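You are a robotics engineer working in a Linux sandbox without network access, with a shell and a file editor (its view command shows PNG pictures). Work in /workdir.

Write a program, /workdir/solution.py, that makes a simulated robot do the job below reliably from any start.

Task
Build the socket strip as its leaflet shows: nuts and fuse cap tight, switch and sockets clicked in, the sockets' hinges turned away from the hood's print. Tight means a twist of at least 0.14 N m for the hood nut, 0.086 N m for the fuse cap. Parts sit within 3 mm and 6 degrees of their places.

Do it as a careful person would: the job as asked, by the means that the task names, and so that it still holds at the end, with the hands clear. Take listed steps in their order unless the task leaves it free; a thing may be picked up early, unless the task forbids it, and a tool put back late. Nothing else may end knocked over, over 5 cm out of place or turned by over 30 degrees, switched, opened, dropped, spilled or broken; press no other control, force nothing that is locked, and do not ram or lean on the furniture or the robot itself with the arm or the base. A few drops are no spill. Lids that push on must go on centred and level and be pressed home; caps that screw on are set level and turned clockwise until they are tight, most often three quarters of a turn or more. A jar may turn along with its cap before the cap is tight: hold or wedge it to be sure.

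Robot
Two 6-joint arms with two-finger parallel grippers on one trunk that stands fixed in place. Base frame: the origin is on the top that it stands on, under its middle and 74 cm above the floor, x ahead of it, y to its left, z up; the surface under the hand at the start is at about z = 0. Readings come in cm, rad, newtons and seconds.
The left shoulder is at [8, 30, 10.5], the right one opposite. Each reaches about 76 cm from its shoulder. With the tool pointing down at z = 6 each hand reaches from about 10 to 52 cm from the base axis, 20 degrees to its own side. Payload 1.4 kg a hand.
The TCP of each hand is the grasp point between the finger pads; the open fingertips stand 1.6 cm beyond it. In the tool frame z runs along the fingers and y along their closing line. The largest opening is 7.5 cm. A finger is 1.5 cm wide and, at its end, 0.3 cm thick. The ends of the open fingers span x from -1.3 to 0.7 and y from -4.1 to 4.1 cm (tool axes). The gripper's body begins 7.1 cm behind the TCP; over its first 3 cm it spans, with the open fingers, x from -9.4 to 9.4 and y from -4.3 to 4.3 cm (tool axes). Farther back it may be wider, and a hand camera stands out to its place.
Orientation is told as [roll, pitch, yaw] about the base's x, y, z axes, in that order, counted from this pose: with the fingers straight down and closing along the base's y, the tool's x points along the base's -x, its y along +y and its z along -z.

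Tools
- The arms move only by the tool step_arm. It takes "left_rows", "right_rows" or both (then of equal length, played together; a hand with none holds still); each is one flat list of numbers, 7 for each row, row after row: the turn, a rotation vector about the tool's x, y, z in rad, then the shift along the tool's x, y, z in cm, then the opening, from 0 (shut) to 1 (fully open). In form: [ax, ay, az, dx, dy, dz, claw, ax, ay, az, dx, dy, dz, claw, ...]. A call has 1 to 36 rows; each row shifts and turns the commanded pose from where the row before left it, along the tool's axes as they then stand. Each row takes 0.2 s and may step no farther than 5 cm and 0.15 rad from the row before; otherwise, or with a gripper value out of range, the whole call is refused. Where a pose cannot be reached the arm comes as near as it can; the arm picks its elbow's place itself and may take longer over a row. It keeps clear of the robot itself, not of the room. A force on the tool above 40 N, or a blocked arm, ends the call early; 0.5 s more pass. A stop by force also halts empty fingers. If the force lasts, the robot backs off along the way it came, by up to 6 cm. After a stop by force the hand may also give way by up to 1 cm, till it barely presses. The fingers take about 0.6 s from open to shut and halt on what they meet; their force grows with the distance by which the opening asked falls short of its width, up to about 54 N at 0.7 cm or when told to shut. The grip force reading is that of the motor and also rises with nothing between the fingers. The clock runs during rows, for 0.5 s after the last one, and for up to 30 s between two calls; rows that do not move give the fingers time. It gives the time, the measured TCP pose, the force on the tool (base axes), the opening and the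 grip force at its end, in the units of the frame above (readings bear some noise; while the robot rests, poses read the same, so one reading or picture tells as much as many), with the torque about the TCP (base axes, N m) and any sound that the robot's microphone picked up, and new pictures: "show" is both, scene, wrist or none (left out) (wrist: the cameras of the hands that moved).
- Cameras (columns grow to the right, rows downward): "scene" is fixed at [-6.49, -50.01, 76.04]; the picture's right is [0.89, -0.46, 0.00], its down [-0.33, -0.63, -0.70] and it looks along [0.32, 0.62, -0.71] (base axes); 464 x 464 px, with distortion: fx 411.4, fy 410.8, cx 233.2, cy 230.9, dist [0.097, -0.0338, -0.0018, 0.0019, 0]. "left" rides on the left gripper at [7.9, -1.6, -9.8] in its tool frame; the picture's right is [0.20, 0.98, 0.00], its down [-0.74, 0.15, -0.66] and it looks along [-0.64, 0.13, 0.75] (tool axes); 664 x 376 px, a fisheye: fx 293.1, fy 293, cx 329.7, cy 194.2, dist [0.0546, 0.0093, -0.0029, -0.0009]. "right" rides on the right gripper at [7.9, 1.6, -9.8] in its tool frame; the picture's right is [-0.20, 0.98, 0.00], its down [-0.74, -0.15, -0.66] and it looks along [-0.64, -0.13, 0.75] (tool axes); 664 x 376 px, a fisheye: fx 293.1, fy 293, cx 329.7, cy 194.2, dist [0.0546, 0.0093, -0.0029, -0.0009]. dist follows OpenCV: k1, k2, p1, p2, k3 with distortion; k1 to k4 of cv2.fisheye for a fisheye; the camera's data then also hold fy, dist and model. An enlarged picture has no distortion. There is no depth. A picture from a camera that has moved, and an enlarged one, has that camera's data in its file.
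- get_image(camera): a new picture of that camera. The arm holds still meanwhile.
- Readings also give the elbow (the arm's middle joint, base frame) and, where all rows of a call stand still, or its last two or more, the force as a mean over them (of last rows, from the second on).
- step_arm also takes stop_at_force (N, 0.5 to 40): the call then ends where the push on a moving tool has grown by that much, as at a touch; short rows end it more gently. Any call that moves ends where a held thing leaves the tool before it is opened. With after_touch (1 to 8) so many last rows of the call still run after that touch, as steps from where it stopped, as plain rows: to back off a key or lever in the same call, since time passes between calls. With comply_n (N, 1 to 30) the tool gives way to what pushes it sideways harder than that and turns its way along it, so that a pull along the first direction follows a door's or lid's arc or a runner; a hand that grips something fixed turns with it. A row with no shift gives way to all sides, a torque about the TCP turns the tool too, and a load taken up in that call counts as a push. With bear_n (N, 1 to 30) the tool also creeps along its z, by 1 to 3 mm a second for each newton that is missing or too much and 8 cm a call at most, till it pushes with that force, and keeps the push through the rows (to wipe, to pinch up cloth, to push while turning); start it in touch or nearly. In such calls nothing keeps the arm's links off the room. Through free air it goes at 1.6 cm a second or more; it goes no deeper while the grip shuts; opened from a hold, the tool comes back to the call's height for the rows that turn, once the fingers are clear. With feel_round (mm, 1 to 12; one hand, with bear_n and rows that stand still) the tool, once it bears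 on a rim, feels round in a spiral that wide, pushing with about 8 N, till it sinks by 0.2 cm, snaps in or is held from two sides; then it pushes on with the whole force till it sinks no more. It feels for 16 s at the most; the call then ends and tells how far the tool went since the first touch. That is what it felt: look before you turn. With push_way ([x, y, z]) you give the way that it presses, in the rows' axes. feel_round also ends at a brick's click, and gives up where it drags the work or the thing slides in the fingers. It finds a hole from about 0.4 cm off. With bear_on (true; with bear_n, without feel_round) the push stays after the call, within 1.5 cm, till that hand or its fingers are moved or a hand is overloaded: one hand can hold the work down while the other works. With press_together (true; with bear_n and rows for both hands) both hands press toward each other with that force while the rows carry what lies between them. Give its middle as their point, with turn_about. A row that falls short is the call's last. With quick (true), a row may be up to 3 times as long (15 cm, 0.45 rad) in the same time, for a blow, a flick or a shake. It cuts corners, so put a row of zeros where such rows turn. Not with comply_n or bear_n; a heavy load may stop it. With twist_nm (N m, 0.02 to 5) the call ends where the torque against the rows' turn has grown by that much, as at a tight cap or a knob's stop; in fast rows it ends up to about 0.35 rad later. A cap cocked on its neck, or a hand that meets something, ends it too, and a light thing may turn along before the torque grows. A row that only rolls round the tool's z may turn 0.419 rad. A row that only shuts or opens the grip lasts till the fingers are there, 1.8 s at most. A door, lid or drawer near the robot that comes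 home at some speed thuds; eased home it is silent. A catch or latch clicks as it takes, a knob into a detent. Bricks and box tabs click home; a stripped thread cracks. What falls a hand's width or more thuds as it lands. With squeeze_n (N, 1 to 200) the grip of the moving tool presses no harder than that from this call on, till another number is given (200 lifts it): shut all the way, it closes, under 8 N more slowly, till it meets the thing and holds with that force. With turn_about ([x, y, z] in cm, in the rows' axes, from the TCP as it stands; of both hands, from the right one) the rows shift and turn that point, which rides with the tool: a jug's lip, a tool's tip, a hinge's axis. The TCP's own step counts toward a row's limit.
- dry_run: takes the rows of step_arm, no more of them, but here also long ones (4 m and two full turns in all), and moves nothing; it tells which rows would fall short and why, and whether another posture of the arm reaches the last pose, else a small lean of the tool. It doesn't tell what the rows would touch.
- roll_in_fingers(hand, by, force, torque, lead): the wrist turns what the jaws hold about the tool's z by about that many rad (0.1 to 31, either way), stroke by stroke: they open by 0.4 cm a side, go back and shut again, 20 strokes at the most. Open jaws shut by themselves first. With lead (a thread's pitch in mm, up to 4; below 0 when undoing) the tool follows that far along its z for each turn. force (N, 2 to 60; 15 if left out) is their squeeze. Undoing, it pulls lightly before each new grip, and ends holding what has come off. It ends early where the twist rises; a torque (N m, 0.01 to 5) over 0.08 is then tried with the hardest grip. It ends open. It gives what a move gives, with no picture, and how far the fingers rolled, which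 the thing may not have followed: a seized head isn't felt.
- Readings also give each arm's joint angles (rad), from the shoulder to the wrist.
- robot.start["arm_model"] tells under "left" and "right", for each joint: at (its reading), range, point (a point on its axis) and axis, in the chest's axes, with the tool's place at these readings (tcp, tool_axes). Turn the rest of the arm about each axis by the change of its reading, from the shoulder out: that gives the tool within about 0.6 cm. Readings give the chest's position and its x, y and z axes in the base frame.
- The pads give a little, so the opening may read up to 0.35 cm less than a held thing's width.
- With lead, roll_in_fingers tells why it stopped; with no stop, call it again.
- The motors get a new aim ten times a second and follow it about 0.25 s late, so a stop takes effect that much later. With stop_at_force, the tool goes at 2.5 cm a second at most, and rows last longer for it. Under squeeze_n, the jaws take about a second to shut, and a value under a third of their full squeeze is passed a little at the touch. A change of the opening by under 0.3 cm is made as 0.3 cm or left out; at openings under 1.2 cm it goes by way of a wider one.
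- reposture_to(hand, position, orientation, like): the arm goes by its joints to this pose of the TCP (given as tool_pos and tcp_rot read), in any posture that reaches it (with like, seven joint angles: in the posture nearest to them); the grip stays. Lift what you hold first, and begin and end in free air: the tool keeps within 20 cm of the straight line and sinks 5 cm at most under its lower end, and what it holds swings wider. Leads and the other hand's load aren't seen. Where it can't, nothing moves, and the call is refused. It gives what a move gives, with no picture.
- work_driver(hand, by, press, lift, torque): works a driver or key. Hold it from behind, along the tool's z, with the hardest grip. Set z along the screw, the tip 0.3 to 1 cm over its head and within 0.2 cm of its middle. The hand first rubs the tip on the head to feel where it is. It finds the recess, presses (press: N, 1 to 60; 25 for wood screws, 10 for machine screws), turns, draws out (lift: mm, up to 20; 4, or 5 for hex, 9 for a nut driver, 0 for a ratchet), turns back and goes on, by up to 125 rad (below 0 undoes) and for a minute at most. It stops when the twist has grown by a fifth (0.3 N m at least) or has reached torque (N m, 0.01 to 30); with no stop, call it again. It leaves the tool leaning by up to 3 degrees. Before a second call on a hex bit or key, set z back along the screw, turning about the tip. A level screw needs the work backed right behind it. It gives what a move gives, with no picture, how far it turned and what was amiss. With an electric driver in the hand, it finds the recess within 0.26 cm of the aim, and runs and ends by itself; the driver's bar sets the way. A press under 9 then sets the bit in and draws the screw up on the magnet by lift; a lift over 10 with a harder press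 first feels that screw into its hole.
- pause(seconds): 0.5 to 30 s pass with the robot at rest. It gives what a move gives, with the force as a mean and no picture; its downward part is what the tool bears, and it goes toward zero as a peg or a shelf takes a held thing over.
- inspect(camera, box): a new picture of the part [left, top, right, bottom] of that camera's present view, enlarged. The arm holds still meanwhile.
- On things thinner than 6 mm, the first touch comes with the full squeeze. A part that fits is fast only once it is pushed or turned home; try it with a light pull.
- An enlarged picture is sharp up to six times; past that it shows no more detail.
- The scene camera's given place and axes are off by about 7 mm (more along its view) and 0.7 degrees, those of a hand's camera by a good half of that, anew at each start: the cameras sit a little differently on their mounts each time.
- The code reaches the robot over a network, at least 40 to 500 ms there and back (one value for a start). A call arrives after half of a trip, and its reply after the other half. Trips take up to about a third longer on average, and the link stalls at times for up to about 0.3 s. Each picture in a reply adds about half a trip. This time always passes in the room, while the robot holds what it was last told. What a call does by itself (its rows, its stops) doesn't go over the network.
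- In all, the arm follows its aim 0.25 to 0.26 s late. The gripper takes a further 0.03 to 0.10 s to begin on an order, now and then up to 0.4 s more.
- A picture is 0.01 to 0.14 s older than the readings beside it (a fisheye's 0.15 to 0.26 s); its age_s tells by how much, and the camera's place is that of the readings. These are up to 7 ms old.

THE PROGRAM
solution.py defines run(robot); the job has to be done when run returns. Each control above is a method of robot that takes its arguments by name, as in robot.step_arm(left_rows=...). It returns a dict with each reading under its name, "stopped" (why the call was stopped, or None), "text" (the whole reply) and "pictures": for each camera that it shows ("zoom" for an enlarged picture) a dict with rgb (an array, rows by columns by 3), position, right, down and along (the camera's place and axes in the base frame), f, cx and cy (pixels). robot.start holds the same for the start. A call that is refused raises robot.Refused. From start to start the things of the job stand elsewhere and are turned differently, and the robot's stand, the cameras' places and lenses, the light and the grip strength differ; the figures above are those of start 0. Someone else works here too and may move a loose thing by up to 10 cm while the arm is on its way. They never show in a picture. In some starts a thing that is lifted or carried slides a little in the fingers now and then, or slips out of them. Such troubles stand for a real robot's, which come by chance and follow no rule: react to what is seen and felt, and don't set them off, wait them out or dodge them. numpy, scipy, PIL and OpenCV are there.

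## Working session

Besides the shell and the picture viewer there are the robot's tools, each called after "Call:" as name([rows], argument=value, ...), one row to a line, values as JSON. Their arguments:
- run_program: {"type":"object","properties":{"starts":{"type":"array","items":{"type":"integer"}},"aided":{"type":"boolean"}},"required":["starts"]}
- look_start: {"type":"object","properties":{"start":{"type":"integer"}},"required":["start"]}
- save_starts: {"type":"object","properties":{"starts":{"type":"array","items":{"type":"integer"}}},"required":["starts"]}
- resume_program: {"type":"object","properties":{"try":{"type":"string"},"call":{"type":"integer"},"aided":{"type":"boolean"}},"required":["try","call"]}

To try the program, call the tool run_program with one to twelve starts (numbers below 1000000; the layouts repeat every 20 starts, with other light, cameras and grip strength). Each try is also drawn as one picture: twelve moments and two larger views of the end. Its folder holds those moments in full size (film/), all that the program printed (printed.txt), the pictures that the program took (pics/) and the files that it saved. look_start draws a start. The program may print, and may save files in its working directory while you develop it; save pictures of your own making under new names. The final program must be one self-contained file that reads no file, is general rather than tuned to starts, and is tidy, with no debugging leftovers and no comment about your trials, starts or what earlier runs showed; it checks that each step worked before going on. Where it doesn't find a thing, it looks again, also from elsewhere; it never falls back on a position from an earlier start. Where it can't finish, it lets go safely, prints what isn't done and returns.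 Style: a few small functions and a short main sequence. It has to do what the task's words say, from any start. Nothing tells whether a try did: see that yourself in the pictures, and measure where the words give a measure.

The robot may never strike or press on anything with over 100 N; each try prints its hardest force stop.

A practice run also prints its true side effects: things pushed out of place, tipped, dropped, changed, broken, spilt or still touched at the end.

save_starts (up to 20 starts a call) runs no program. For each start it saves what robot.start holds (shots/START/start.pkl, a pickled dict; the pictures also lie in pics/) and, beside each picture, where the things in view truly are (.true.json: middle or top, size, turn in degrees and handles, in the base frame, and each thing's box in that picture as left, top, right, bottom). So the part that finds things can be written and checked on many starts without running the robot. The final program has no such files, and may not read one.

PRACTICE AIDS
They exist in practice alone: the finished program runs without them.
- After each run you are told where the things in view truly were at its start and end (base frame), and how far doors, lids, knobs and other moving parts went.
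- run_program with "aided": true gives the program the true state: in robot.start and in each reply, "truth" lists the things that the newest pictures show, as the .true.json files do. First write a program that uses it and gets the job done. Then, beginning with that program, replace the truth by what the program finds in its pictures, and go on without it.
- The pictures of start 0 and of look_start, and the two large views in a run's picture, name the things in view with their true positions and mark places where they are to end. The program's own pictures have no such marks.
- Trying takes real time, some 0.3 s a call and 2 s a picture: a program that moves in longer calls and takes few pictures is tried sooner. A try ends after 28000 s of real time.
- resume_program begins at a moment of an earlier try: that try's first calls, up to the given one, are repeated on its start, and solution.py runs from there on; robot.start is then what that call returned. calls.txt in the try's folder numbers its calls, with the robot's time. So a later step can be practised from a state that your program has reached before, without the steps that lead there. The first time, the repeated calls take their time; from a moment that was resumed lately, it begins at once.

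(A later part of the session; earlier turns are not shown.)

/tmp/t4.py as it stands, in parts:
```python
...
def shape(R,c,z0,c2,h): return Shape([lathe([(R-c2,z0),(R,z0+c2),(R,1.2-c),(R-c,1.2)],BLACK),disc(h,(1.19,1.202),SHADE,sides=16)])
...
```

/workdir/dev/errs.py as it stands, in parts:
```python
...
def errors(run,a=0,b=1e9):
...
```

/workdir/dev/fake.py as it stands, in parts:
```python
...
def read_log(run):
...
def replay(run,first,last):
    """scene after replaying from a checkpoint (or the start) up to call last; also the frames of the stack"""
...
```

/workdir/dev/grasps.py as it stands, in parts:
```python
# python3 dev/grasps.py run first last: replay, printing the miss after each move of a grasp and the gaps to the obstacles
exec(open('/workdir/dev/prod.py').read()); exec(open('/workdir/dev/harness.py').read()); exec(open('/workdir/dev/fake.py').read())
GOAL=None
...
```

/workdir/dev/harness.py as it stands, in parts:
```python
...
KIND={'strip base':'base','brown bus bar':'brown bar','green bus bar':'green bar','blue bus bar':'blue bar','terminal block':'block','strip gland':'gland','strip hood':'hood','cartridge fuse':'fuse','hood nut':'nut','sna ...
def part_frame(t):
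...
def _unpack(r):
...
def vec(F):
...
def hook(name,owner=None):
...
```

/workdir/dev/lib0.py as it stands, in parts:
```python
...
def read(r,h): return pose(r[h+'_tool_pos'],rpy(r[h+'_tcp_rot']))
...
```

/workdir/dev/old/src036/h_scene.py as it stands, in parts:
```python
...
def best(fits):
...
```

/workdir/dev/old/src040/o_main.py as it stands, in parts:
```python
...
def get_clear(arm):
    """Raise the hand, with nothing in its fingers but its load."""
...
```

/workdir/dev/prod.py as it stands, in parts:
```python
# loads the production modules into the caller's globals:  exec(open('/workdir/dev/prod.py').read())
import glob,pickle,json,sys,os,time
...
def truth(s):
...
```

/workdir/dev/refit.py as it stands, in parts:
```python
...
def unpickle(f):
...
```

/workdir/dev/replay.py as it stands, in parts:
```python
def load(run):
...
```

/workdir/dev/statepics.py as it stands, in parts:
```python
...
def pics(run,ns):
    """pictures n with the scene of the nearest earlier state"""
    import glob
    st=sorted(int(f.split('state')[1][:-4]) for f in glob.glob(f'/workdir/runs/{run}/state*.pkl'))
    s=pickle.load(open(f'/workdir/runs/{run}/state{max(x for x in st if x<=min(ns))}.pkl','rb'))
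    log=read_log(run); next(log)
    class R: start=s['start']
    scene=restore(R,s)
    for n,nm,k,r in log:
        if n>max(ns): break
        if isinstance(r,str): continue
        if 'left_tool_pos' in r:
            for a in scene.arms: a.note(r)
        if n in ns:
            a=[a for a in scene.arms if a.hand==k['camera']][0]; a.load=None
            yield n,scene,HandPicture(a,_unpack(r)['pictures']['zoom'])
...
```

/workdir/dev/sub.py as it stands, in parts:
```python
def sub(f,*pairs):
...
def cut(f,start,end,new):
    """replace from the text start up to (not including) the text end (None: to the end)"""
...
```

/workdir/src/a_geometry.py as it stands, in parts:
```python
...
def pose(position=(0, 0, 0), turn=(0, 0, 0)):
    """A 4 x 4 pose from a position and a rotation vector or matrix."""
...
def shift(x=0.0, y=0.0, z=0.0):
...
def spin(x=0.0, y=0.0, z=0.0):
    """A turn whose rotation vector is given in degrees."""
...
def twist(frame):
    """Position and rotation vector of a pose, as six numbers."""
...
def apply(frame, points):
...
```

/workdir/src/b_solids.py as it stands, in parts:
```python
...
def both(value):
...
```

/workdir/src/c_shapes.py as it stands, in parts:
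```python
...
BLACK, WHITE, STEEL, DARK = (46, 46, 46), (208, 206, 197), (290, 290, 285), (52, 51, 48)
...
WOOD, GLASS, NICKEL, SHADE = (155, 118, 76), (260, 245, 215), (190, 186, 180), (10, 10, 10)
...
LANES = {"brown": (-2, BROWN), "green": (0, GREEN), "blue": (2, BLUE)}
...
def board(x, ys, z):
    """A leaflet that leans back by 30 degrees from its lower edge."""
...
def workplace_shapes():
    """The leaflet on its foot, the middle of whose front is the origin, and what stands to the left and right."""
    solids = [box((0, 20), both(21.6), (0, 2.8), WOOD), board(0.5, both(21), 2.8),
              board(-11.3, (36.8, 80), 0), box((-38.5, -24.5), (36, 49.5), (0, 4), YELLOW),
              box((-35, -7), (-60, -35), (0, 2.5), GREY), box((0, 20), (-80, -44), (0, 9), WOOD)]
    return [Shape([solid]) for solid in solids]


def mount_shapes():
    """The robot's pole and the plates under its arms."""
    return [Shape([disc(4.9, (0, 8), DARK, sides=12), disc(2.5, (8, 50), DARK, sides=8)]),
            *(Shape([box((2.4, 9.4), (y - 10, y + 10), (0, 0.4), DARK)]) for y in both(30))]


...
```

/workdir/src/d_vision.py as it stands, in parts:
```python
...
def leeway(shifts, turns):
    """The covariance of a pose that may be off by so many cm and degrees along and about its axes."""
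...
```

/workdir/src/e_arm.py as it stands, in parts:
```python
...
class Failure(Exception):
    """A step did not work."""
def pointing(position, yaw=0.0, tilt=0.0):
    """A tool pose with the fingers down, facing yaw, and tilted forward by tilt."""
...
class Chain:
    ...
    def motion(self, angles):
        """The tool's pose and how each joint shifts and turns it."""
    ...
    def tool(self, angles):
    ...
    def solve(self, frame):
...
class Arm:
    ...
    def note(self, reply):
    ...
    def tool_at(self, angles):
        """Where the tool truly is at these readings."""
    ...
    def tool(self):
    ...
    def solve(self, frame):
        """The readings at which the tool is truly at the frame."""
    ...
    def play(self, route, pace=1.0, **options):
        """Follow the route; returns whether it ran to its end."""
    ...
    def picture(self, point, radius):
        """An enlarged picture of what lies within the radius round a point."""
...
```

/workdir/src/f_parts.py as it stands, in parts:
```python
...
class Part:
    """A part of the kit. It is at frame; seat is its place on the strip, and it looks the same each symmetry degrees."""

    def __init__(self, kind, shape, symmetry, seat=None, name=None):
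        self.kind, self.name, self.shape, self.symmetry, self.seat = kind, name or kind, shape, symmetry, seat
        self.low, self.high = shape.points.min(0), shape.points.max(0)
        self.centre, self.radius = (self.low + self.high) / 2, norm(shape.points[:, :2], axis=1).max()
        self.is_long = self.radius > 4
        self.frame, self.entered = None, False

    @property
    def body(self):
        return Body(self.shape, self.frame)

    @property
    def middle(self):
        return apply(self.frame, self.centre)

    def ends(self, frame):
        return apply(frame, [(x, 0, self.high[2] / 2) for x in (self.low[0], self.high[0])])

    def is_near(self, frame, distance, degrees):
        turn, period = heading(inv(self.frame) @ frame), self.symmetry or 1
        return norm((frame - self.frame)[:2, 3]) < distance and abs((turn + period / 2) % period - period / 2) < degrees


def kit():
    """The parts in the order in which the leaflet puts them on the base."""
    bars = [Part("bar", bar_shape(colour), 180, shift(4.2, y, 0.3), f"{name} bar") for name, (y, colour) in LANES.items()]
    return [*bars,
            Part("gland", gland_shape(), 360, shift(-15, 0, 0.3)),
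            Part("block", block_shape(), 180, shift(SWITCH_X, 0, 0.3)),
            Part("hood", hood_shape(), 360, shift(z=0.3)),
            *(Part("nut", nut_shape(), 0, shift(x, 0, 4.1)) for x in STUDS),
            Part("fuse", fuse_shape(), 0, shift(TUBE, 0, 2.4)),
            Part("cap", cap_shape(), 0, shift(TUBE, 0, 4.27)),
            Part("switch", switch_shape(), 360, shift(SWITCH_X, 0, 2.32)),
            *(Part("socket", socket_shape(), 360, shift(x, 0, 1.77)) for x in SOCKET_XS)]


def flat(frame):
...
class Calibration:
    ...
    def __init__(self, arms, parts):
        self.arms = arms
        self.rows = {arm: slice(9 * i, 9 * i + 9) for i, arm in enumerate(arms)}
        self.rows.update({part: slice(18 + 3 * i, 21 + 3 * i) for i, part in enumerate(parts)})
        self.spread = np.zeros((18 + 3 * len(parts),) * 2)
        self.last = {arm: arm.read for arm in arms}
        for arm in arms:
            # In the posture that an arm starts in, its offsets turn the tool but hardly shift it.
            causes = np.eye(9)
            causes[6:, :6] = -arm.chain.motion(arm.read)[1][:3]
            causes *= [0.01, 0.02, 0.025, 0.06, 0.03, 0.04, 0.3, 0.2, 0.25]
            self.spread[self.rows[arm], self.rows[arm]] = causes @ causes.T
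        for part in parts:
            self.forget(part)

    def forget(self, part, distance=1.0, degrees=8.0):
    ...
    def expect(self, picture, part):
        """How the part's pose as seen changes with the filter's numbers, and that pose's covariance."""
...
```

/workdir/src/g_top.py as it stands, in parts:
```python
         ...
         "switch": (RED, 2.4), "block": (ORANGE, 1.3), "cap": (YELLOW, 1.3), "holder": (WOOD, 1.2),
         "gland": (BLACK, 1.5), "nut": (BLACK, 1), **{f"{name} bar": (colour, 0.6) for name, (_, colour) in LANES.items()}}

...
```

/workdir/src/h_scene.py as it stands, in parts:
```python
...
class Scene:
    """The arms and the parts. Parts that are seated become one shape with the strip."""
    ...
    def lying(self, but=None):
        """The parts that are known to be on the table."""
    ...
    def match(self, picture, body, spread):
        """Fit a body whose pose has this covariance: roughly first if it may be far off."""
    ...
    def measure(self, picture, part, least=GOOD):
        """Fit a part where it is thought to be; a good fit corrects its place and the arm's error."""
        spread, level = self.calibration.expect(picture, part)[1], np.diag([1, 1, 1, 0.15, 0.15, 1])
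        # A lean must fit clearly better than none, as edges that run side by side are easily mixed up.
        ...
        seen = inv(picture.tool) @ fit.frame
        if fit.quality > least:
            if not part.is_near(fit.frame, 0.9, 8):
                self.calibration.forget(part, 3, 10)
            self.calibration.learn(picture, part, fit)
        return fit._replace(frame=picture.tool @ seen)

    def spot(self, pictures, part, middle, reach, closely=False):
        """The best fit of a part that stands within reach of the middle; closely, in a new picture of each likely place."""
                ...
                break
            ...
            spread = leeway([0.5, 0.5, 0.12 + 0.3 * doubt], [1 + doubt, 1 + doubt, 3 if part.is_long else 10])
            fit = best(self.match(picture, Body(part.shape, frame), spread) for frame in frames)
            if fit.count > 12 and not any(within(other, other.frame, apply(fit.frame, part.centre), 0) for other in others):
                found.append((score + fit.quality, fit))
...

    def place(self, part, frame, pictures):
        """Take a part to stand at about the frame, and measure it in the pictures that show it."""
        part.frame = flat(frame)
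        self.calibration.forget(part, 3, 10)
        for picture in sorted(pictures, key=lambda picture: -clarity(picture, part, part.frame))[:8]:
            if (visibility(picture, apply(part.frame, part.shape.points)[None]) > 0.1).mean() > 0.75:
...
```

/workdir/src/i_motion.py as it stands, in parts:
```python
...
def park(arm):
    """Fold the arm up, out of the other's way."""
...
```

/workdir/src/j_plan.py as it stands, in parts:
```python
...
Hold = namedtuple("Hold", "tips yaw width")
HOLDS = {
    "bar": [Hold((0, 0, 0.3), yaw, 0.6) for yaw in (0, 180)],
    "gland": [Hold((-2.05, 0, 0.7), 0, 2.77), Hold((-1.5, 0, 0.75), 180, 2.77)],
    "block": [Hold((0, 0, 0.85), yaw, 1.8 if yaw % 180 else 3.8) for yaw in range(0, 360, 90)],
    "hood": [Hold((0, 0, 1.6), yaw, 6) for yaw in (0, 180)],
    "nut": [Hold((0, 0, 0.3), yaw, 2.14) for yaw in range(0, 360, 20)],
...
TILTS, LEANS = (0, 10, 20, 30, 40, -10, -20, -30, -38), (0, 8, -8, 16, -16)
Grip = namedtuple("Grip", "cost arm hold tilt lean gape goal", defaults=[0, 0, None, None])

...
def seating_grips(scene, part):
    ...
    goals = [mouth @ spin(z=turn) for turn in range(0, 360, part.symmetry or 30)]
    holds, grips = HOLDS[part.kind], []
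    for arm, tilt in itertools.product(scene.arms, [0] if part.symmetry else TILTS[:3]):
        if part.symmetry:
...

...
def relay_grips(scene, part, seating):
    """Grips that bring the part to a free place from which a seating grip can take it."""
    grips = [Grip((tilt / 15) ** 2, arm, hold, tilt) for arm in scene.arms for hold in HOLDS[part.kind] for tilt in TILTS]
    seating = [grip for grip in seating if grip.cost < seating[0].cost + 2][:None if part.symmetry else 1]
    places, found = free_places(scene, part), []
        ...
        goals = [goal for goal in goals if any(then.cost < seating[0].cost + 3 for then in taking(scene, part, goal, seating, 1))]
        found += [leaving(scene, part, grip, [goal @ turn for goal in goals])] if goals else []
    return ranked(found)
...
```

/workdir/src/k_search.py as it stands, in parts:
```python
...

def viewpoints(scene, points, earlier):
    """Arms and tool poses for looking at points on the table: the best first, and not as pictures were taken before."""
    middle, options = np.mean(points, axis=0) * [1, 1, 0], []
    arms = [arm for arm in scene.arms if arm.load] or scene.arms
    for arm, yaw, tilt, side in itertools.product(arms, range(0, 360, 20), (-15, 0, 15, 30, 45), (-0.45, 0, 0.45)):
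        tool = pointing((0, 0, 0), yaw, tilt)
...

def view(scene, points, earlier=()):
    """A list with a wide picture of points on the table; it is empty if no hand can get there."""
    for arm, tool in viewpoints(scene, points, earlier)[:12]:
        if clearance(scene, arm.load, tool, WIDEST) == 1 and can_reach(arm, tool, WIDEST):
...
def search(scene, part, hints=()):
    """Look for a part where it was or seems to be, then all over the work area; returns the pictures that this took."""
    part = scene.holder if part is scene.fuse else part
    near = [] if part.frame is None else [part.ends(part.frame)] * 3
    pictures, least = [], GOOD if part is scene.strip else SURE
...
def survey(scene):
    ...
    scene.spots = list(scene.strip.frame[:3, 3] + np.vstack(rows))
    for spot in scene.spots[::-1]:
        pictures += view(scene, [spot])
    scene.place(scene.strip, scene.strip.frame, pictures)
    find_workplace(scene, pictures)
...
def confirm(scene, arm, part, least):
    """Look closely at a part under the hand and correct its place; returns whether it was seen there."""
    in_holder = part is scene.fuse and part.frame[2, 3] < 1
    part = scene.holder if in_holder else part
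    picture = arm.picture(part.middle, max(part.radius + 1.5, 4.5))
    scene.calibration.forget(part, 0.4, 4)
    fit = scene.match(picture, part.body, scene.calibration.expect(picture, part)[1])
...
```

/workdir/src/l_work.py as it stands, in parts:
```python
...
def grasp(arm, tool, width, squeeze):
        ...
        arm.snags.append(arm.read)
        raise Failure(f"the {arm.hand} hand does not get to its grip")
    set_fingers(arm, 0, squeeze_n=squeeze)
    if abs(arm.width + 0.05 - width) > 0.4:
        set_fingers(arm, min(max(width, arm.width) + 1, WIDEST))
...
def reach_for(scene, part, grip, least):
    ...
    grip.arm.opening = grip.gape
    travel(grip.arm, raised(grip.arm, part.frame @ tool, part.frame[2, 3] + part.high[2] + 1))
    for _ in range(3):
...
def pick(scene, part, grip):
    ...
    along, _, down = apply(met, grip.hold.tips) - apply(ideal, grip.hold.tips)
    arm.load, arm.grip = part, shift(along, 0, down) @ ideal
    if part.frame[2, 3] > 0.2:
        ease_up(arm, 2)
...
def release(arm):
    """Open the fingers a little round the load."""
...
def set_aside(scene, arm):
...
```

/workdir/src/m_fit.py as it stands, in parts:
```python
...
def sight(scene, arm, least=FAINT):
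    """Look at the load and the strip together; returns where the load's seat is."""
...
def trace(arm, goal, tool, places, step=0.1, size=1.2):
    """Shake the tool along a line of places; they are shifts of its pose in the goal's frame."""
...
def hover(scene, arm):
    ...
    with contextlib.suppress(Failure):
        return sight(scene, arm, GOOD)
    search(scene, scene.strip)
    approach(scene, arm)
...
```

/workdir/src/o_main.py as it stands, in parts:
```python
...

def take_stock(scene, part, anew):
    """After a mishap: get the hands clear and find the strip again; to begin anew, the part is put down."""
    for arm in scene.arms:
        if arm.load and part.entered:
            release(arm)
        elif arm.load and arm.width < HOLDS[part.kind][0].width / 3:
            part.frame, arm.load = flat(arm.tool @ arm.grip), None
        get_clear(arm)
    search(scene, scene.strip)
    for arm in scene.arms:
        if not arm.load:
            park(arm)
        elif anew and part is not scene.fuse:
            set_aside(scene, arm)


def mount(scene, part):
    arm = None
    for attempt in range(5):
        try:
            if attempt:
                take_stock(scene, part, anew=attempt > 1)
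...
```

```bash
cd /workdir; export OMP_NUM_THREADS=1; cat > dev/calib.py <<'E'
# python3 dev/calib.py run: replay the survey, printing each learning step
exec(open('/workdir/dev/prod.py').read()); exec(open('/workdir/dev/harness.py').read()); exec(open('/workdir/dev/fake.py').read())
run=sys.argv[1]; last=min(int(f.split('state')[1][:-4]) for f in glob.glob(f'/workdir/runs/{run}/state*.pkl'))
T=[t for s in[int(run.split('start')[1])] for t in truth(s) if t['name'] in KIND]
@hook('learn',Calibration)
def _(f,self,picture,part,fit):
    rates,S=self.expect(picture,part); d=twist(inv(part.frame)@fit.frame); m=np.sqrt(d@inv(S)@d); f(self,picture,part,fit)
    F=min((part_frame(t) for t in T if KIND[t['name']]=={'holder':'fuse'}.get(part.name,part.name)),key=lambda F:norm((F-part.frame)[:2,3]))
    if m>float(sys.argv[2]) or part.name in('base',): print(picture.n,picture.arm.hand[0],part.name,'q%.2f m%.1f'%(fit.quality,m),vec(pose(d[:3],d[3:])),'err',(part.frame-F)[:2,3].round(1),(picture.arm.error[:6]*1000).round(0),picture.arm.error[6:].round(1))
replay(run,0,last)
E
python3 dev/calib.py 044_start255 3.5; python3 dev/calib.py 044_start253 3.5
```

```text
12 l base q0.82 m1.5 (+0 +0 +8|-3.4 +2.7 +0.1) err [ 0.6 -1.4] [  0. -11. -10. -52. -11.   0.] [-0.9 -1.1 -0.3]
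12 l base q0.83 m0.3 (+0 +1 +7|-0.0 +0.0 -0.0) err [ 0.6 -1.4] [  0. -11. -10. -52. -11.   0.] [-0.9 -1.1 -0.3]
29 l base q0.79 m1.6 (+30 -22 +1|-0.0 -0.0 -0.0) err [ 0.7 -1.8] [ -2.  -1. -16. -61. -10.  28.] [-1.1 -1.3 -0.1]
12 l base q0.75 m1.3 (-0 -0 -4|+2.1 +1.6 -0.1) err [-0.7  0.5] [ -0.   1.   5.  25. -31.  -1.] [-0.1  0.8  0.1]
12 l base q0.76 m0.3 (+0 -2 +8|+0.0 +0.0 +0.0) err [-0.7  0.5] [ -0.   1.   5.  25. -31.  -1.] [-0.1  0.9  0.1]
```

```bash
cd /workdir; export OMP_NUM_THREADS=1; cat > dev/armtruth.py <<'E'
# fits each arm's error to the truth, from the logged fits of runs
exec(open('/workdir/dev/errs.py').read().split("if __name__")[0])
from scipy.optimize import least_squares
out=[]
for d in sorted(glob.glob('/workdir/runs/04[04]_*')):
    run=d.split('/')[-1]; log=read_log(run); start=_unpack(next(log))
    class R: pass
    R.start=start; scene=Scene(R); arms={a.hand:a for a in scene.arms}; q0={h:a.read for h,a in arms.items()}; reads={}
    for n,nm,k,r in log:
        if isinstance(r,str): continue
        if 'left_tool_pos' in r: last=r
        if nm=='inspect': a=arms[k['camera']]; a.note(last); reads[n]=a.read
    E=[(r,T) for r,T in errors(run) if r['q']>.5 and r['name'] not in('base','strip','hood') and 'bar' not in r['name']]
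    for h,a in arms.items():
        D=[(reads[r['n']],inv(r['tool'])@r['frame'],T) for r,T in E if r['hand']==h and norm((r['frame']-T)[:2,3])<3]
        D+=[(reads[r['n']],inv(r['tool'])@r['frame'],T) for r,T in errors(run) if r['hand']==h and r['q']>.55 and r['name'] in('base','strip')][::4]
        if len(D)<12: continue
        def res(x):
            a.error=x; o=[]
            for q,S,T in D:
                F=a.tool_at(q)@S; o+=[*((F-T)[:3,3]/.2),*(F[:2,2]/.02)]
            return np.r_[o,x[:6]/[.01,.02,.025,.06,.03,.04],x[6:]/3]
        x=least_squares(res,np.zeros(9),loss='soft_l1').x; pred=-a.chain.motion(q0[h])[1][:3]@x[:6]
        print(run[-3:],h[0],len(D),'q0',q0[h].round(1),'tool0',a.chain.tool(q0[h])[:3,3].round(0),'d',(x[:6]*1000).round(0),'shift',x[6:].round(1),'pred',pred.round(1))
        out.append((run,h,q0[h],x))
pickle.dump(out,open('/tmp/armtruth.pkl','wb'))
E
time python3 dev/armtruth.py
```

```text
203 l 22 q0 [0.  0.4 1.3 1.4 1.6 0. ] tool0 [40. 30. 12.] d [  2.  -1.  16. -41.   3.  17.] shift [-0.5  0.1  0.4] pred [-0.6  0.1  0.5]
206 l 18 q0 [0.  0.4 1.3 1.4 1.6 0. ] tool0 [39. 30. 12.] d [  8.   2.   4. -62.  28.  22.] shift [-1.3  0.   0.3] pred [-1.4 -0.1  0.5]
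210 l 16 q0 [0.  0.4 1.3 1.4 1.6 0. ] tool0 [40. 30. 12.] d [  5.   3.   4. -22.  21.  -9.] shift [-0.4 -0.1  0.1] pred [-0.5 -0.2  0.3]
211 l 20 q0 [0.  0.4 1.3 1.4 1.6 0. ] tool0 [40. 30. 12.] d [  4.   3. -15. -53.  39.  -0.] shift [-1.7 -0.4 -0. ] pred [-1.6 -0.5  0. ]
214 l 19 q0 [0.  0.4 1.3 1.4 1.6 0. ] tool0 [39. 30. 12.] d [ -1.   5.   2. -56.  -3.  37.] shift [-1.2  0.2  0.4] pred [-1.3  0.2  0.5]
216 l 19 q0 [0.  0.4 1.3 1.4 1.6 0. ] tool0 [40. 30. 12.] d [ 15.   4.  15.  33.  46. -51.] shift [ 1.2 -0.4  0.4] pred [ 1.1 -0.5  0.3]
217 l 19 q0 [0.  0.4 1.3 1.4 1.6 0. ] tool0 [40. 30. 12.] d [ 0.  4. 14.  7. -1.  1.] shift [ 0.6 -0.   0.3] pred [0.5 0.  0.4]
218 l 16 q0 [0.  0.4 1.3 1.4 1.6 0. ] tool0 [40. 30. 12.] d [ 1.  7. 17. -2.  1. -2.] shift [ 0.5 -0.   0.4] pred [ 0.3 -0.   0.6]
240 l 20 q0 [0.  0.4 1.3 1.4 1.6 0. ] tool0 [40. 30. 12.] d [  8.  18.   5. -11.  32.  23.] shift [ 0.1 -0.1  0.6] pred [-0.2 -0.2  0.7]
241 l 25 q0 [0.  0.4 1.3 1.4 1.6 0. ] tool0 [40. 30. 12.] d [ -8.   4.   8.   7. -23.  27.] shift [0.4 0.2 0.1] pred [0.3 0.2 0.2]
244 l 25 q0 [0.  0.4 1.3 1.4 1.6 0. ] tool0 [40. 30. 12.] d [ -2.  -4.   8. -27.   0. -31.] shift [-0.4 -0.2  0.1] pred [-0.5 -0.2  0.2]
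245 l 22 q0 [0.  0.4 1.3 1.4 1.6 0. ] tool0 [40. 30. 12.] d [ 2. 15. 12. -6.  4. 49.] shift [0.4 0.3 0.5] pred [0.1 0.2 0.7]
247 l 25 q0 [0.  0.4 1.3 1.4 1.6 0. ] tool0 [40. 30. 11.] d [ -2.  18.  23. -35.   0. -14.] shift [ 0.1 -0.   0.8] pred [-0.3 -0.1  1.2]
249 l 25 q0 [-1.1  0.4  1.4  1.4  1.6 -1.1] tool0 [19. 63. 12.] d [ -8.  -1.  13.   2. -24.  -9.] shift [0.5 0.1 0.2] pred [0.1 0.4 0.4]
251 l 23 q0 [0.  0.4 1.3 1.4 1.6 0. ] tool0 [40. 30. 12.] d [  2.   2. -13. -54.  38.   1.] shift [-1.7 -0.5 -0. ] pred [-1.6 -0.5  0. ]
252 l 27 q0 [0.  0.4 1.4 1.3 1.6 0. ] tool0 [40. 30. 11.] d [  6.  -1. -11. 137.  42.   8.] shift [ 2.8 -0.5 -0.9] pred [ 3.  -0.5 -0.9]
253 l 23 q0 [-1.1  0.4  1.4  1.4  1.6 -1.1] tool0 [19. 63. 12.] d [ -4.  -4.   2.  48. -25. -70.] shift [ 1.2 -0.1 -0.2] pred [ 0.3  0.9 -0.1]
255 l 43 q0 [-1.   0.   1.8  1.3  1.6 -1. ] tool0 [16. 54. 12.] d [  3.   0.   3. -76.  -6.  28.] shift [-1.7  0.6  0.3] pred [-1.1 -1.3  0.3]
255 r 36 q0 [0.  0.4 1.3 1.4 1.6 0. ] tool0 [ 40. -30.  12.] d [ -6.   5.   9.  19. -39. -24.] shift [ 0.8 -0.6  0.2] pred [ 0.7 -0.3  0.3]
259 l 16 q0 [0.  0.4 1.3 1.4 1.6 0. ] tool0 [40. 30. 13.] d [ 2.  5. 19. 11. 11. -2.] shift [ 0.8 -0.1  0.4] pred [ 0.7 -0.1  0.5]
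259 r 13 q0 [0.  0.4 1.3 1.4 1.6 0. ] tool0 [ 39. -30.  13.] d [  4.  -1.   0. -48.  22.  -8.] shift [-1.3  0.1 -0.1] pred [-1.1  0.3  0.2]
real	0m14.055s
user	0m11.560s
sys	0m1.331s
```

```bash
cd /workdir; export OMP_NUM_THREADS=1
grep -E "spot (gland|nut)" runs/044_start259/trace.txt | awk '{printf "%s %s %s %s %s; ", $1,$3,$4,$6,$7}'; echo; python3 - <<'E'
exec(open('/workdir/dev/prod.py').read())
for t in truth(19):
    if t['name'] in('strip gland','hood nut'): print(t['name'],t['centre'],t['yaw'])
E
for r in 240 241 244 245 247 248 249 251 252 253 255; do echo -n "$r: "; sed -n '1,/CHECKPOINT/p' runs/044_start$r/trace.txt | grep -E "spot (gland|nut)" | awk '{printf "%s %s; ", substr($3,1,1),substr($4,3)}'; echo; done
```

```text
[54] gland q=0.11 (49.7 -7.4; [57] gland q=0.00 None ; [63] gland q=0.15 (13.6 17.4; [67] gland q=0.00 None ; [73] gland q=0.05 (20.0 -0.4; [80] gland q=0.17 (14.6 16.9; [86] gland q=0.00 None ; [90] gland q=0.00 None ; [96] gland q=0.03 (29.6 -1.1; [102] gland q=0.10 (9.8 32.7; [109] gland q=0.23 (9.0 -1.5; [115] gland q=0.10 (9.1 0.3; [121] gland q=0.16 (9.5 0.0; [127] gland q=0.44 (44.1 3.7; [132] gland q=0.48 (44.2 3.4; [132] nut q=0.46 (14.6 19.1; [136] nut q=0.55 (14.9 19.2; [136] nut q=0.25 (7.4 -0.8; [140] nut q=0.00 None ; [146] nut q=0.11 (-8.0 39.6; [153] nut q=0.16 (28.6 22.3; [157] nut q=0.00 None ; [163] nut q=0.10 (29.9 20.9; [169] nut q=0.02 (34.5 9.6; [174] nut q=0.73 (7.4 -0.9; [178] nut q=0.67 (7.6 -0.8; [266] gland q=0.75 (44.2 3.6; [278] gland q=0.61 (32.6 28.3; [342] nut q=0.69 (14.8 19.0; [435] nut q=0.65 (7.6 -0.6; [449] nut q=0.64 (18.7 4.2; 
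strip gland [45.6, 4.1, 1.2] 111.0
hood nut [14.9, 19.0, 0.6] -85.0
hood nut [7.8, -0.6, 0.6] -134.0
240: g 0.79; g 0.71; n 0.69; n 0.72; n 0.83; n 0.71; 
241: g 0.72; g 0.67; n 0.70; n 0.66; n 0.70; n 0.75; 
244: g 0.52; g 0.70; n 0.77; n 0.74; n 0.57; n 0.69; 
245: g 0.31; g 0.69; n 0.72; n 0.76; n 0.51; n 0.70; 
247: g 0.75; g 0.69; n 0.55; n 0.77; n 0.39; n 0.73; 
248: g 0.53; g 0.61; n 0.68; n 0.71; n 0.55; n 0.69; 
249: g 0.68; g 0.63; n 0.71; n 0.68; n 0.54; n 0.67; 
251: g 0.57; g 0.63; n 0.59; n 0.69; n 0.15; n 0.49; 
252: g 0.54; g 0.63; n 0.54; n 0.54; n 0.64; n 0.62; 
253: g 0.65; g 0.61; n 0.61; n 0.79; n 0.64; n 0.14; n 0.72; 
255: g 0.68; g 0.67; n 0.59; n 0.72; n 0.80; n 0.73; 
```

```bash
cd /workdir; export OMP_NUM_THREADS=1; python3 - <<'E'
exec(open('/workdir/dev/errs.py').read().split("if __name__")[0])
import collections
D=collections.defaultdict(list)
for d in sorted(glob.glob('/workdir/runs/044_*')):
    run=d.split('/')[-1]; L=open(d+'/trace.txt').read()
    R={}
    for r in unpickle(d+'/fits.pkl'):
        if r['name'] in('base','strip') and r['load'] and (r['n'] not in R or r['q']>R[r['n']]['q']): R[r['n']]=r
    for n,r in R.items():
        T=[part_frame(t) for t in r['truth'] if t['name']=='strip base'][0]; c=np.r_[np.clip(apply(inv(r['frame']),r['tool'][:3,3])[0],-15,15),0,0]
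        D[r['load']].append((r['q'],run[-3:],n,*(apply(inv(T)@r['frame'],c)-c).round(1)))
for k in sorted(D):
    q=np.array([x[0] for x in D[k]]); print(k,kit()[k-2].name,len(q),np.percentile(q,[0,10,50,90]).round(2),[(x[1],x[2],round(float(x[0]),2),float(x[3])) for x in sorted(D[k]) if x[0]<.35][:9])
E
```

```text
2 brown bar 12 [0.64 0.66 0.77 0.8 ] []
3 green bar 12 [0.65 0.66 0.73 0.75] []
4 blue bar 12 [0.58 0.59 0.67 0.72] []
5 gland 24 [0.6  0.63 0.69 0.71] []
6 block 24 [0.55 0.56 0.65 0.69] []
7 hood 14 [0.67 0.69 0.71 0.75] []
8 nut 23 [0.32 0.39 0.57 0.78] [('249', 243, 0.32, -0.2)]
9 nut 27 [0.4  0.46 0.6  0.77] []
10 fuse 32 [0.41 0.49 0.79 0.87] []
11 cap 34 [0.47 0.48 0.84 0.89] []
12 switch 30 [0.58 0.6  0.68 0.78] []
13 socket 29 [0.32 0.33 0.38 0.45] [('249', 578, 0.32, -0.1), ('249', 574, 0.32, -0.0), ('241', 570, 0.33, -0.1), ('253', 627, 0.33, -1.2), ('241', 567, 0.34, -0.1), ('259', 704, 0.35, 0.2)]
14 socket 33 [0.28 0.31 0.35 0.42] [('259', 740, 0.28, 0.1), ('259', 747, 0.29, 0.3), ('253', 671, 0.3, -1.0), ('259', 753, 0.31, 0.3), ('253', 668, 0.32, -1.1), ('249', 603, 0.32, -0.0), ('253', 661, 0.32, -1.1), ('251', 654, 0.32, 0.1), ('259', 745, 0.33, 0.5)]
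15 socket 33 [0.25 0.27 0.32 0.41] [('245', 631, 0.25, -0.1), ('245', 624, 0.25, -0.1), ('251', 685, 0.27, 0.1), ('251', 678, 0.27, -0.1), ('251', 690, 0.27, 0.2), ('259', 777, 0.3, 0.4), ('245', 626, 0.3, 0.0), ('245', 607, 0.3, -0.2), ('249', 652, 0.31, 0.0)]
```

```bash
cd /workdir; cat dev/sub.py; cat src/a_geometry.py | sed -n 1,48p; cat dev/mock.py dev/plan_all.py
```

```text
def sub(f,*pairs):
    f='/workdir/'+f; s=open(f).read()
    for a,b in zip(pairs[::2],pairs[1::2]):
        assert s.count(a)==1,(f,s.count(a),a); s=s.replace(a,b)
    open(f,'w').write(s)
def cut(f,start,end,new):
    """replace from the text start up to (not including) the text end (None: to the end)"""
    f='/workdir/'+f; s=open(f).read(); assert s.count(start)==1,(f,s.count(start),start); i=s.index(start); j=len(s) if end is None else s.index(end,i+1)
    open(f,'w').write(s[:i]+new+s[j:])
import contextlib
import functools
import itertools
from collections import namedtuple

import cv2
import numpy as np
from scipy.spatial import ConvexHull
from scipy.spatial.transform import Rotation

# ---------------------------------------------------------------- geometry

inv = np.linalg.inv
norm = np.linalg.norm


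def pose(position=(0, 0, 0), turn=(0, 0, 0)):
    """A 4 x 4 pose from a position and a rotation vector or matrix."""
    out, turn = np.eye(4), np.asarray(turn, float)
    out[:3, :3] = turn if turn.ndim == 2 else cv2.Rodrigues(turn)[0]
    out[:3, 3] = position
    return out


def shift(x=0.0, y=0.0, z=0.0):
    return pose((x, y, z))


def spin(x=0.0, y=0.0, z=0.0):
    """A turn whose rotation vector is given in degrees."""
    return pose(turn=np.radians([x, y, z]))


def twist(frame):
    """Position and rotation vector of a pose, as six numbers."""
    return np.r_[frame[:3, 3], Rotation.from_matrix(frame[:3, :3]).as_rotvec()]


def apply(frame, points):
    return np.asarray(points, float) @ frame[:3, :3].T + frame[:3, 3]


def heading(frame):
    return np.degrees(np.arctan2(frame[1, 0], frame[0, 0]))


def wrap(degrees):
    return (degrees + 180) % 360 - 180
# logic-only dry run: perfect kinematics, no contact, perfect fits
exec(open('/workdir/dev/prod.py').read()); exec(open('/workdir/dev/harness.py').read())
class Mock:
    class Refused(Exception): pass
    def __init__(s,n):
        s.start=pickle.load(open(f'/workdir/shots/{n}/start.pkl','rb')); s.r={k:v for k,v in s.start.items() if k!='pictures'}; s.t=0; s.n=dict(step=0,inspect=0,dry=0)
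        s.ch={h:Chain(s.start,h) for h in('left','right')}; s.cmd={}; s.q={}
        for h in s.ch: s.q[h]=np.array(s.r[h+'_joint angles'])[JOINTS]; s.cmd[h]=s.ch[h].tool(s.q[h])
        s.r.update(stopped=None,text='',pictures={}); s.width=1; s.twist=0
    def step_arm(s,**k):
        h='left' if 'left_rows' in k else 'right'; rows=np.reshape(k[h+'_rows'],(-1,7)); assert 1<=len(rows)<=36 and np.isfinite(rows).all()
        s.twist+='twist_nm' in k; stop='twist_nm' in k and s.twist%10 in(9,0)
        for r in rows[:3 if stop else None]:
            assert norm(r[:3])<=.15 and norm(r[3:6])<=5 and 0<=r[6]<=1,r
            s.cmd[h]=s.cmd[h]@pose(r[3:6],r[:3])
        q=s.ch[h].polish(s.cmd[h],s.ch[h].solve(s.cmd[h])); F=s.cmd[h]; s.t+=.2*len(rows)+.8; s.n['step']+=1
        j=np.zeros(7); j[JOINTS]=q; s.r.update({h+'_joint angles':j,h+'_tool_pos':F[:3,3],h+'_tcp_rot':Rotation.from_matrix((F@DOWN)[:3,:3]).as_euler('xyz'),h+'_gripper_width':rows[-1,6]*7.5 or s.width,'t':s.t})
        return dict(s.r,stopped='twist' if stop else None)
    def reposture_to(s,**k): return dict(s.r)
    def dry_run(s,**k):
        rows=np.reshape(list(k.values())[0],(-1,7)); assert len(rows)<=36,len(rows); s.n['dry']+=1; return dict(text='ok')
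    def inspect(s,camera,box):
        assert 0<=box[0]<box[2]<=664 and 0<=box[1]<box[3]<=376,box; s.n['inspect']+=1
        return dict(text='',pictures=dict(zoom=dict(rgb=np.full((664,664,3),120,np.uint8),f=500.,cx=332.,cy=332.)))
if __name__=='__main__':
    n=int(sys.argv[1]); os.makedirs('/tmp/rp',exist_ok=True); os.chdir('/tmp/rp'); open('res.txt','w'); M=Mock(n); scene=Scene(Tap(M,0,True)); aided(scene,truth(n))
    Scene.match=lambda self,picture,body,spread: Fit(body.frame,.85,100,inv(spread)*4)
    @hook('grasp')
    def _(f,arm,tool,width,sq): M.width=width; return f(arm,tool,width,sq)
    @hook('hood_is_down')
    def _(f,*a): f(*a); return True
    @hook('press')
    def _(f,arm,*a): f(arm,*a); arm.snaps+=1
    scene.arms[0].reset_aims()
    for A in scene.arms: park(A)
    for p in scene.spots[::-1]+[None]: res('view',p,[(x.arm.hand,x.eye.round(),x.tool[:3,3].round(),x.tool[:3,2].round(1)) for x in view(scene,[p] if p else scene.strip.ends(scene.strip.frame))])
    for part in scene.kit:
        if part.frame is not None: mount(scene,part)
    withdraw(scene); print(M.t,M.n)
exec(open('/workdir/dev/prod.py').read()); exec(open('/workdir/dev/harness.py').read())
def world(s):
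    class R: start=pickle.load(open(f'/workdir/shots/{s%20}/start.pkl','rb')); Refused=KeyError
    scene=Scene(R); aided(scene,truth(s)); return scene
can_reach=lambda arm,tool,gape: bool(way_to(arm,tool))
def plan(s,verbose=False):
    scene=world(s); out=[]; t0=time.process_time()
    if s>=20:
        g=np.random.default_rng(s)
        for p in scene.parts:
            if p.frame is not None and p is not scene.fuse: p.frame=shift(*g.normal(0,.8 if p is scene.strip else .35,2))@p.frame@spin(z=g.normal(0,2))
        scene.fuse.frame=scene.holder.frame@shift(z=.4) if scene.holder.frame is not None else None
        for a in scene.arms: a.error[:6]=g.normal(0,1,6)*[.01,.02,.025,.06,.03,.04]; a.error[6:]=-a.chain.motion(a.read)[1][:3]@a.error[:6]
    for part in scene.kit:
        if part.frame is None: out.append(part.kind+'?'); scene.seat(part); continue
        txt=part.kind[:3]+':'
        for k in range(3):
            try: g,direct=choose_grip(scene,part)
            except Failure as e: txt+='NONE(%s)'%e; break
            if direct: txt+=g.arm.hand[0].upper()+'%.0f'%g.cost+('t%d'%g.tilt if g.tilt else ''); break
            txt+='%s%d,%d/%.0f>'%(g.arm.hand[0],g.tilt,g.lean,g.cost); part.frame=g.goal
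        out.append(txt); scene.seat(part)
    return f'{s} '+' '.join(out)+' cpu%.0f'%(time.process_time()-t0)
if __name__=='__main__':
    from multiprocessing import Pool
    for l in Pool(2).imap(plan,[int(a) for a in sys.argv[1:]] or range(20)): print(l,flush=True)
```

```bash
cd /workdir; export OMP_NUM_THREADS=1; python3 - <<'E'
exec(open('dev/sub.py').read())
sub('src/c_shapes.py','board(0.5, both(21), 2.8)','board(-0.5, both(21), 2.8)')
sub('src/f_parts.py','''            # In the posture that an arm starts in, its offsets turn the tool but hardly shift it.
            causes = np.eye(9)
            causes[6:, :6] = -arm.chain.motion(arm.read)[1][:3]
''','''            # With the hand at rest straight ahead, an arm's offsets turn the tool but hardly shift it.
            causes = np.eye(9)
            causes[6:, :6] = -arm.chain.motion(arm.chain.solve(pointing(arm.chain.foot + [33.5, 0, 12])))[1][:3]
''',
'''        self.frame, self.entered = None, False
''','''        self.frame, self.entered = None, False
        self.fallen = False  # whether it may lie any way up
''',
'''    def ends(self, frame):''','''    @property
    def is_tipped(self):
        return self.frame[2, 2] < 0.8

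    def ends(self, frame):''',
'''

def kit():''','''
    def fallen_frames(self, frame):
        """The ways in which the part may have come to lie where it would stand at the frame."""
        if self.is_long:
            yaws, rests = range(0, self.symmetry, 180), [spin(x=roll) for roll in (0, 15, -15, 90, -90)]
        else:
            tipped = spin(y=67 if self.kind == "socket" else 87)
            yaws, rests = range(0, 360, 30), [shift(), *(tipped @ spin(z=side) for side in range(0, self.symmetry or 1, 90))]
        for rest in rests:
            (x, y, _), low = apply(rest, self.centre), apply(rest, [*self.shape.points, (0, 0, 0)])[:, 2].min()
            yield from (frame @ shift(*self.centre[:2]) @ spin(z=yaw) @ shift(-x, -y, -low) @ rest for yaw in yaws)

    def lie(self, frame, eye):
        """Take a fallen part to be at the frame; if that is nearly on the table, its distance from the eye is corrected."""
        heights, ray = apply(frame, self.shape.points)[:, 2], apply(frame, self.centre) - eye
        self.fallen = np.abs(heights - self.shape.points[:, 2]).max() > 0.5
        self.frame = shift(*-ray / ray[2] * heights.min() * (heights.min() < 0.6)) @ frame if self.fallen else flat(frame)


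def kit():''')
sub('src/g_top.py','''"gland": (BLACK, 1.5), "nut": (BLACK, 1), **{f"{name} bar": (colour, 0.6) for name, (_, colour) in LANES.items()}}''',
'''"gland": (BLACK, 1.5), "nut": (BLACK, 1), "fuse": (GLASS, 0.5),
         **{f"{name} bar": (colour, 0.6) for name, (_, colour) in LANES.items()}}''')
sub('src/h_scene.py','''            fit = best(self.match(picture, Body(part.shape, frame), spread) for frame in frames)
            if fit.count''','''            if part.fallen:
                frames, spread = part.fallen_frames(frames[0]), leeway([0.8, 0.8, 0.5], 7)
            fit = best(self.match(picture, Body(part.shape, frame), spread) for frame in frames)
            if fit.count''',
'''        part.frame = flat(frame)
        self.calibration.forget(part, 3, 10)
''','''        self.calibration.forget(part, 3, 10)
        if part.fallen:
            return part.lie(frame, pictures[-1].eye)
        part.frame = flat(frame)
''')
sub('src/j_plan.py','''Grip = namedtuple(''','''STEEP = (47, 54, -47, -54)  # the tilts that stand a tipped part up again
Grip = namedtuple(''',
'''    holds, grips = HOLDS[part.kind], []
    for arm, tilt in itertools.product(scene.arms, [0] if part.symmetry else TILTS[:3]):''',
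'''    holds, grips, tilts = HOLDS[part.kind], [], STEEP if part is scene.fuse and part.is_tipped else TILTS[:3]
    for arm, tilt in itertools.product(scene.arms, [0] if part.symmetry else tilts):''',
'''    grips = [Grip((tilt / 15) ** 2, arm, hold, tilt) for arm in scene.arms for hold in HOLDS[part.kind] for tilt in TILTS]
''','''    holds, tilts, drop = HOLDS[part.kind], TILTS, shift()
    if part.is_tipped:
        holds = [Hold(part.centre, yaw, (part.high - part.low)[0 if yaw % 180 else 1]) for yaw in range(0, 360, 90)]
        holds, tilts, drop = [hold for hold in holds if hold.width < WIDEST], TILTS + STEEP, shift(z=0.7)
    grips = [Grip((tilt / 15) ** 2, arm, hold, tilt) for arm in scene.arms for hold in holds for tilt in tilts]
''',
'''[goal @ turn for goal in goals])]''','''[drop @ goal @ turn for goal in goals])]''')
sub('src/k_search.py','def viewpoints(scene, points, earlier):','def viewpoints(scene, points, earlier, arms):',
'''    arms = [arm for arm in scene.arms if arm.load] or scene.arms
''','',
'def view(scene, points, earlier=()):','def view(scene, points, earlier=(), arms=None):',
'''    for arm, tool in viewpoints(scene, points, earlier)[:12]:''','''    arms = arms or [arm for arm in scene.arms if arm.load] or scene.arms
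    for arm, tool in viewpoints(scene, points, earlier, arms)[:12]:''',
'''    part = scene.holder if part is scene.fuse else part
    near''','''    part = scene.holder if part is scene.fuse and not part.fallen else part
    near''',
'''    for spot in scene.spots[::-1]:
        pictures += view(scene, [spot])
''','''    for count, spot in enumerate(scene.spots[::-1]):
        pictures += view(scene, [spot], arms=scene.arms[1:] if count < 3 else scene.arms)
''',
'''    in_holder = part is scene.fuse and part.frame[2, 3] < 1
    part = scene.holder if in_holder else part
    picture = arm.picture(part.middle, max(part.radius + 1.5, 4.5))
''','''    in_holder = part is scene.fuse and not part.fallen and part.frame[2, 3] < 1
    part = scene.holder if in_holder else part
    picture = arm.picture(part.middle, max(part.radius + 1.5, 4.5))
    if part.fallen:
        fit = scene.match(picture, part.body, leeway(0.6, 6))
        if fit.quality > least:
            part.lie(fit.frame, picture.eye)
        if part.fallen:
            return fit.quality > least
''')
sub('src/l_work.py','''        raise Failure(f"the {arm.hand} hand does not get to its grip")
''','''        raise Failure(f"the {arm.hand} hand does not get to its grip")
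    arm.play([arm.read])
''',
'part.frame[2, 3] + part.high[2] + 1))','apply(part.frame, part.shape.points)[:, 2].max() + 1))',
'''    arm.load, arm.grip = part, shift(along, 0, down) @ ideal
''','''    arm.load, arm.grip, part.fallen = part, shift(along, 0, down) @ ideal, False
''')
sub('src/m_fit.py','''        return sight(scene, arm, GOOD)
''','''        return sight(scene, arm, FAIR if arm.load.kind == "socket" else GOOD)
''')
cut('src/o_main.py','def take_stock','def mount','''def take_stock(scene, part, anew):
    """After a mishap: get the hands clear and find the strip and a lost part; to begin anew, the part is put down."""
    hints = []
    for arm in scene.arms:
        if arm.load and part.entered:
            release(arm)
        elif arm.load and arm.width < HOLDS[part.kind][0].width / 3:
            part.frame, arm.load, hints = None, None, [arm.tool[:3, 3] * [1, 1, 0]] * 2
        get_clear(arm)
    search(scene, scene.strip)
    part.fallen |= part.frame is None or (part in scene.lying() and part.frame[2, 3] < 0.2)
    if part.frame is None:
        search(scene, part, hints)
    for arm in scene.arms:
        if not arm.load:
            park(arm)
        elif anew and part is not scene.fuse:
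            set_aside(scene, arm)


''')
sub('src/l_work.py','''        if part.frame is None:
            search(scene, part)
''','')
E
python3 dev/build.py; python3 - <<'E'
exec(open('/workdir/dev/prod.py').read())
class R: start=pickle.load(open('/workdir/shots/0/start.pkl','rb'))
s=Scene(R); print([a.chain.foot for a in s.arms],[a.chain.solve(pointing(a.chain.foot+[33.5,0,12])).round(2) for a in s.arms],s.arms[0].read.round(2))
E
```

```text
unused: ['_', 'run'] lines 2057 longest 130
[array([ 6.  , 30.01,  0.  ]), array([  6.  , -29.99,   0.  ])] [array([0.  , 0.42, 1.34, 1.39, 1.57, 0.  ]), array([0.  , 0.42, 1.34, 1.39, 1.57, 0.  ])] [0.01 0.43 1.32 1.4  1.56 0.01]
```

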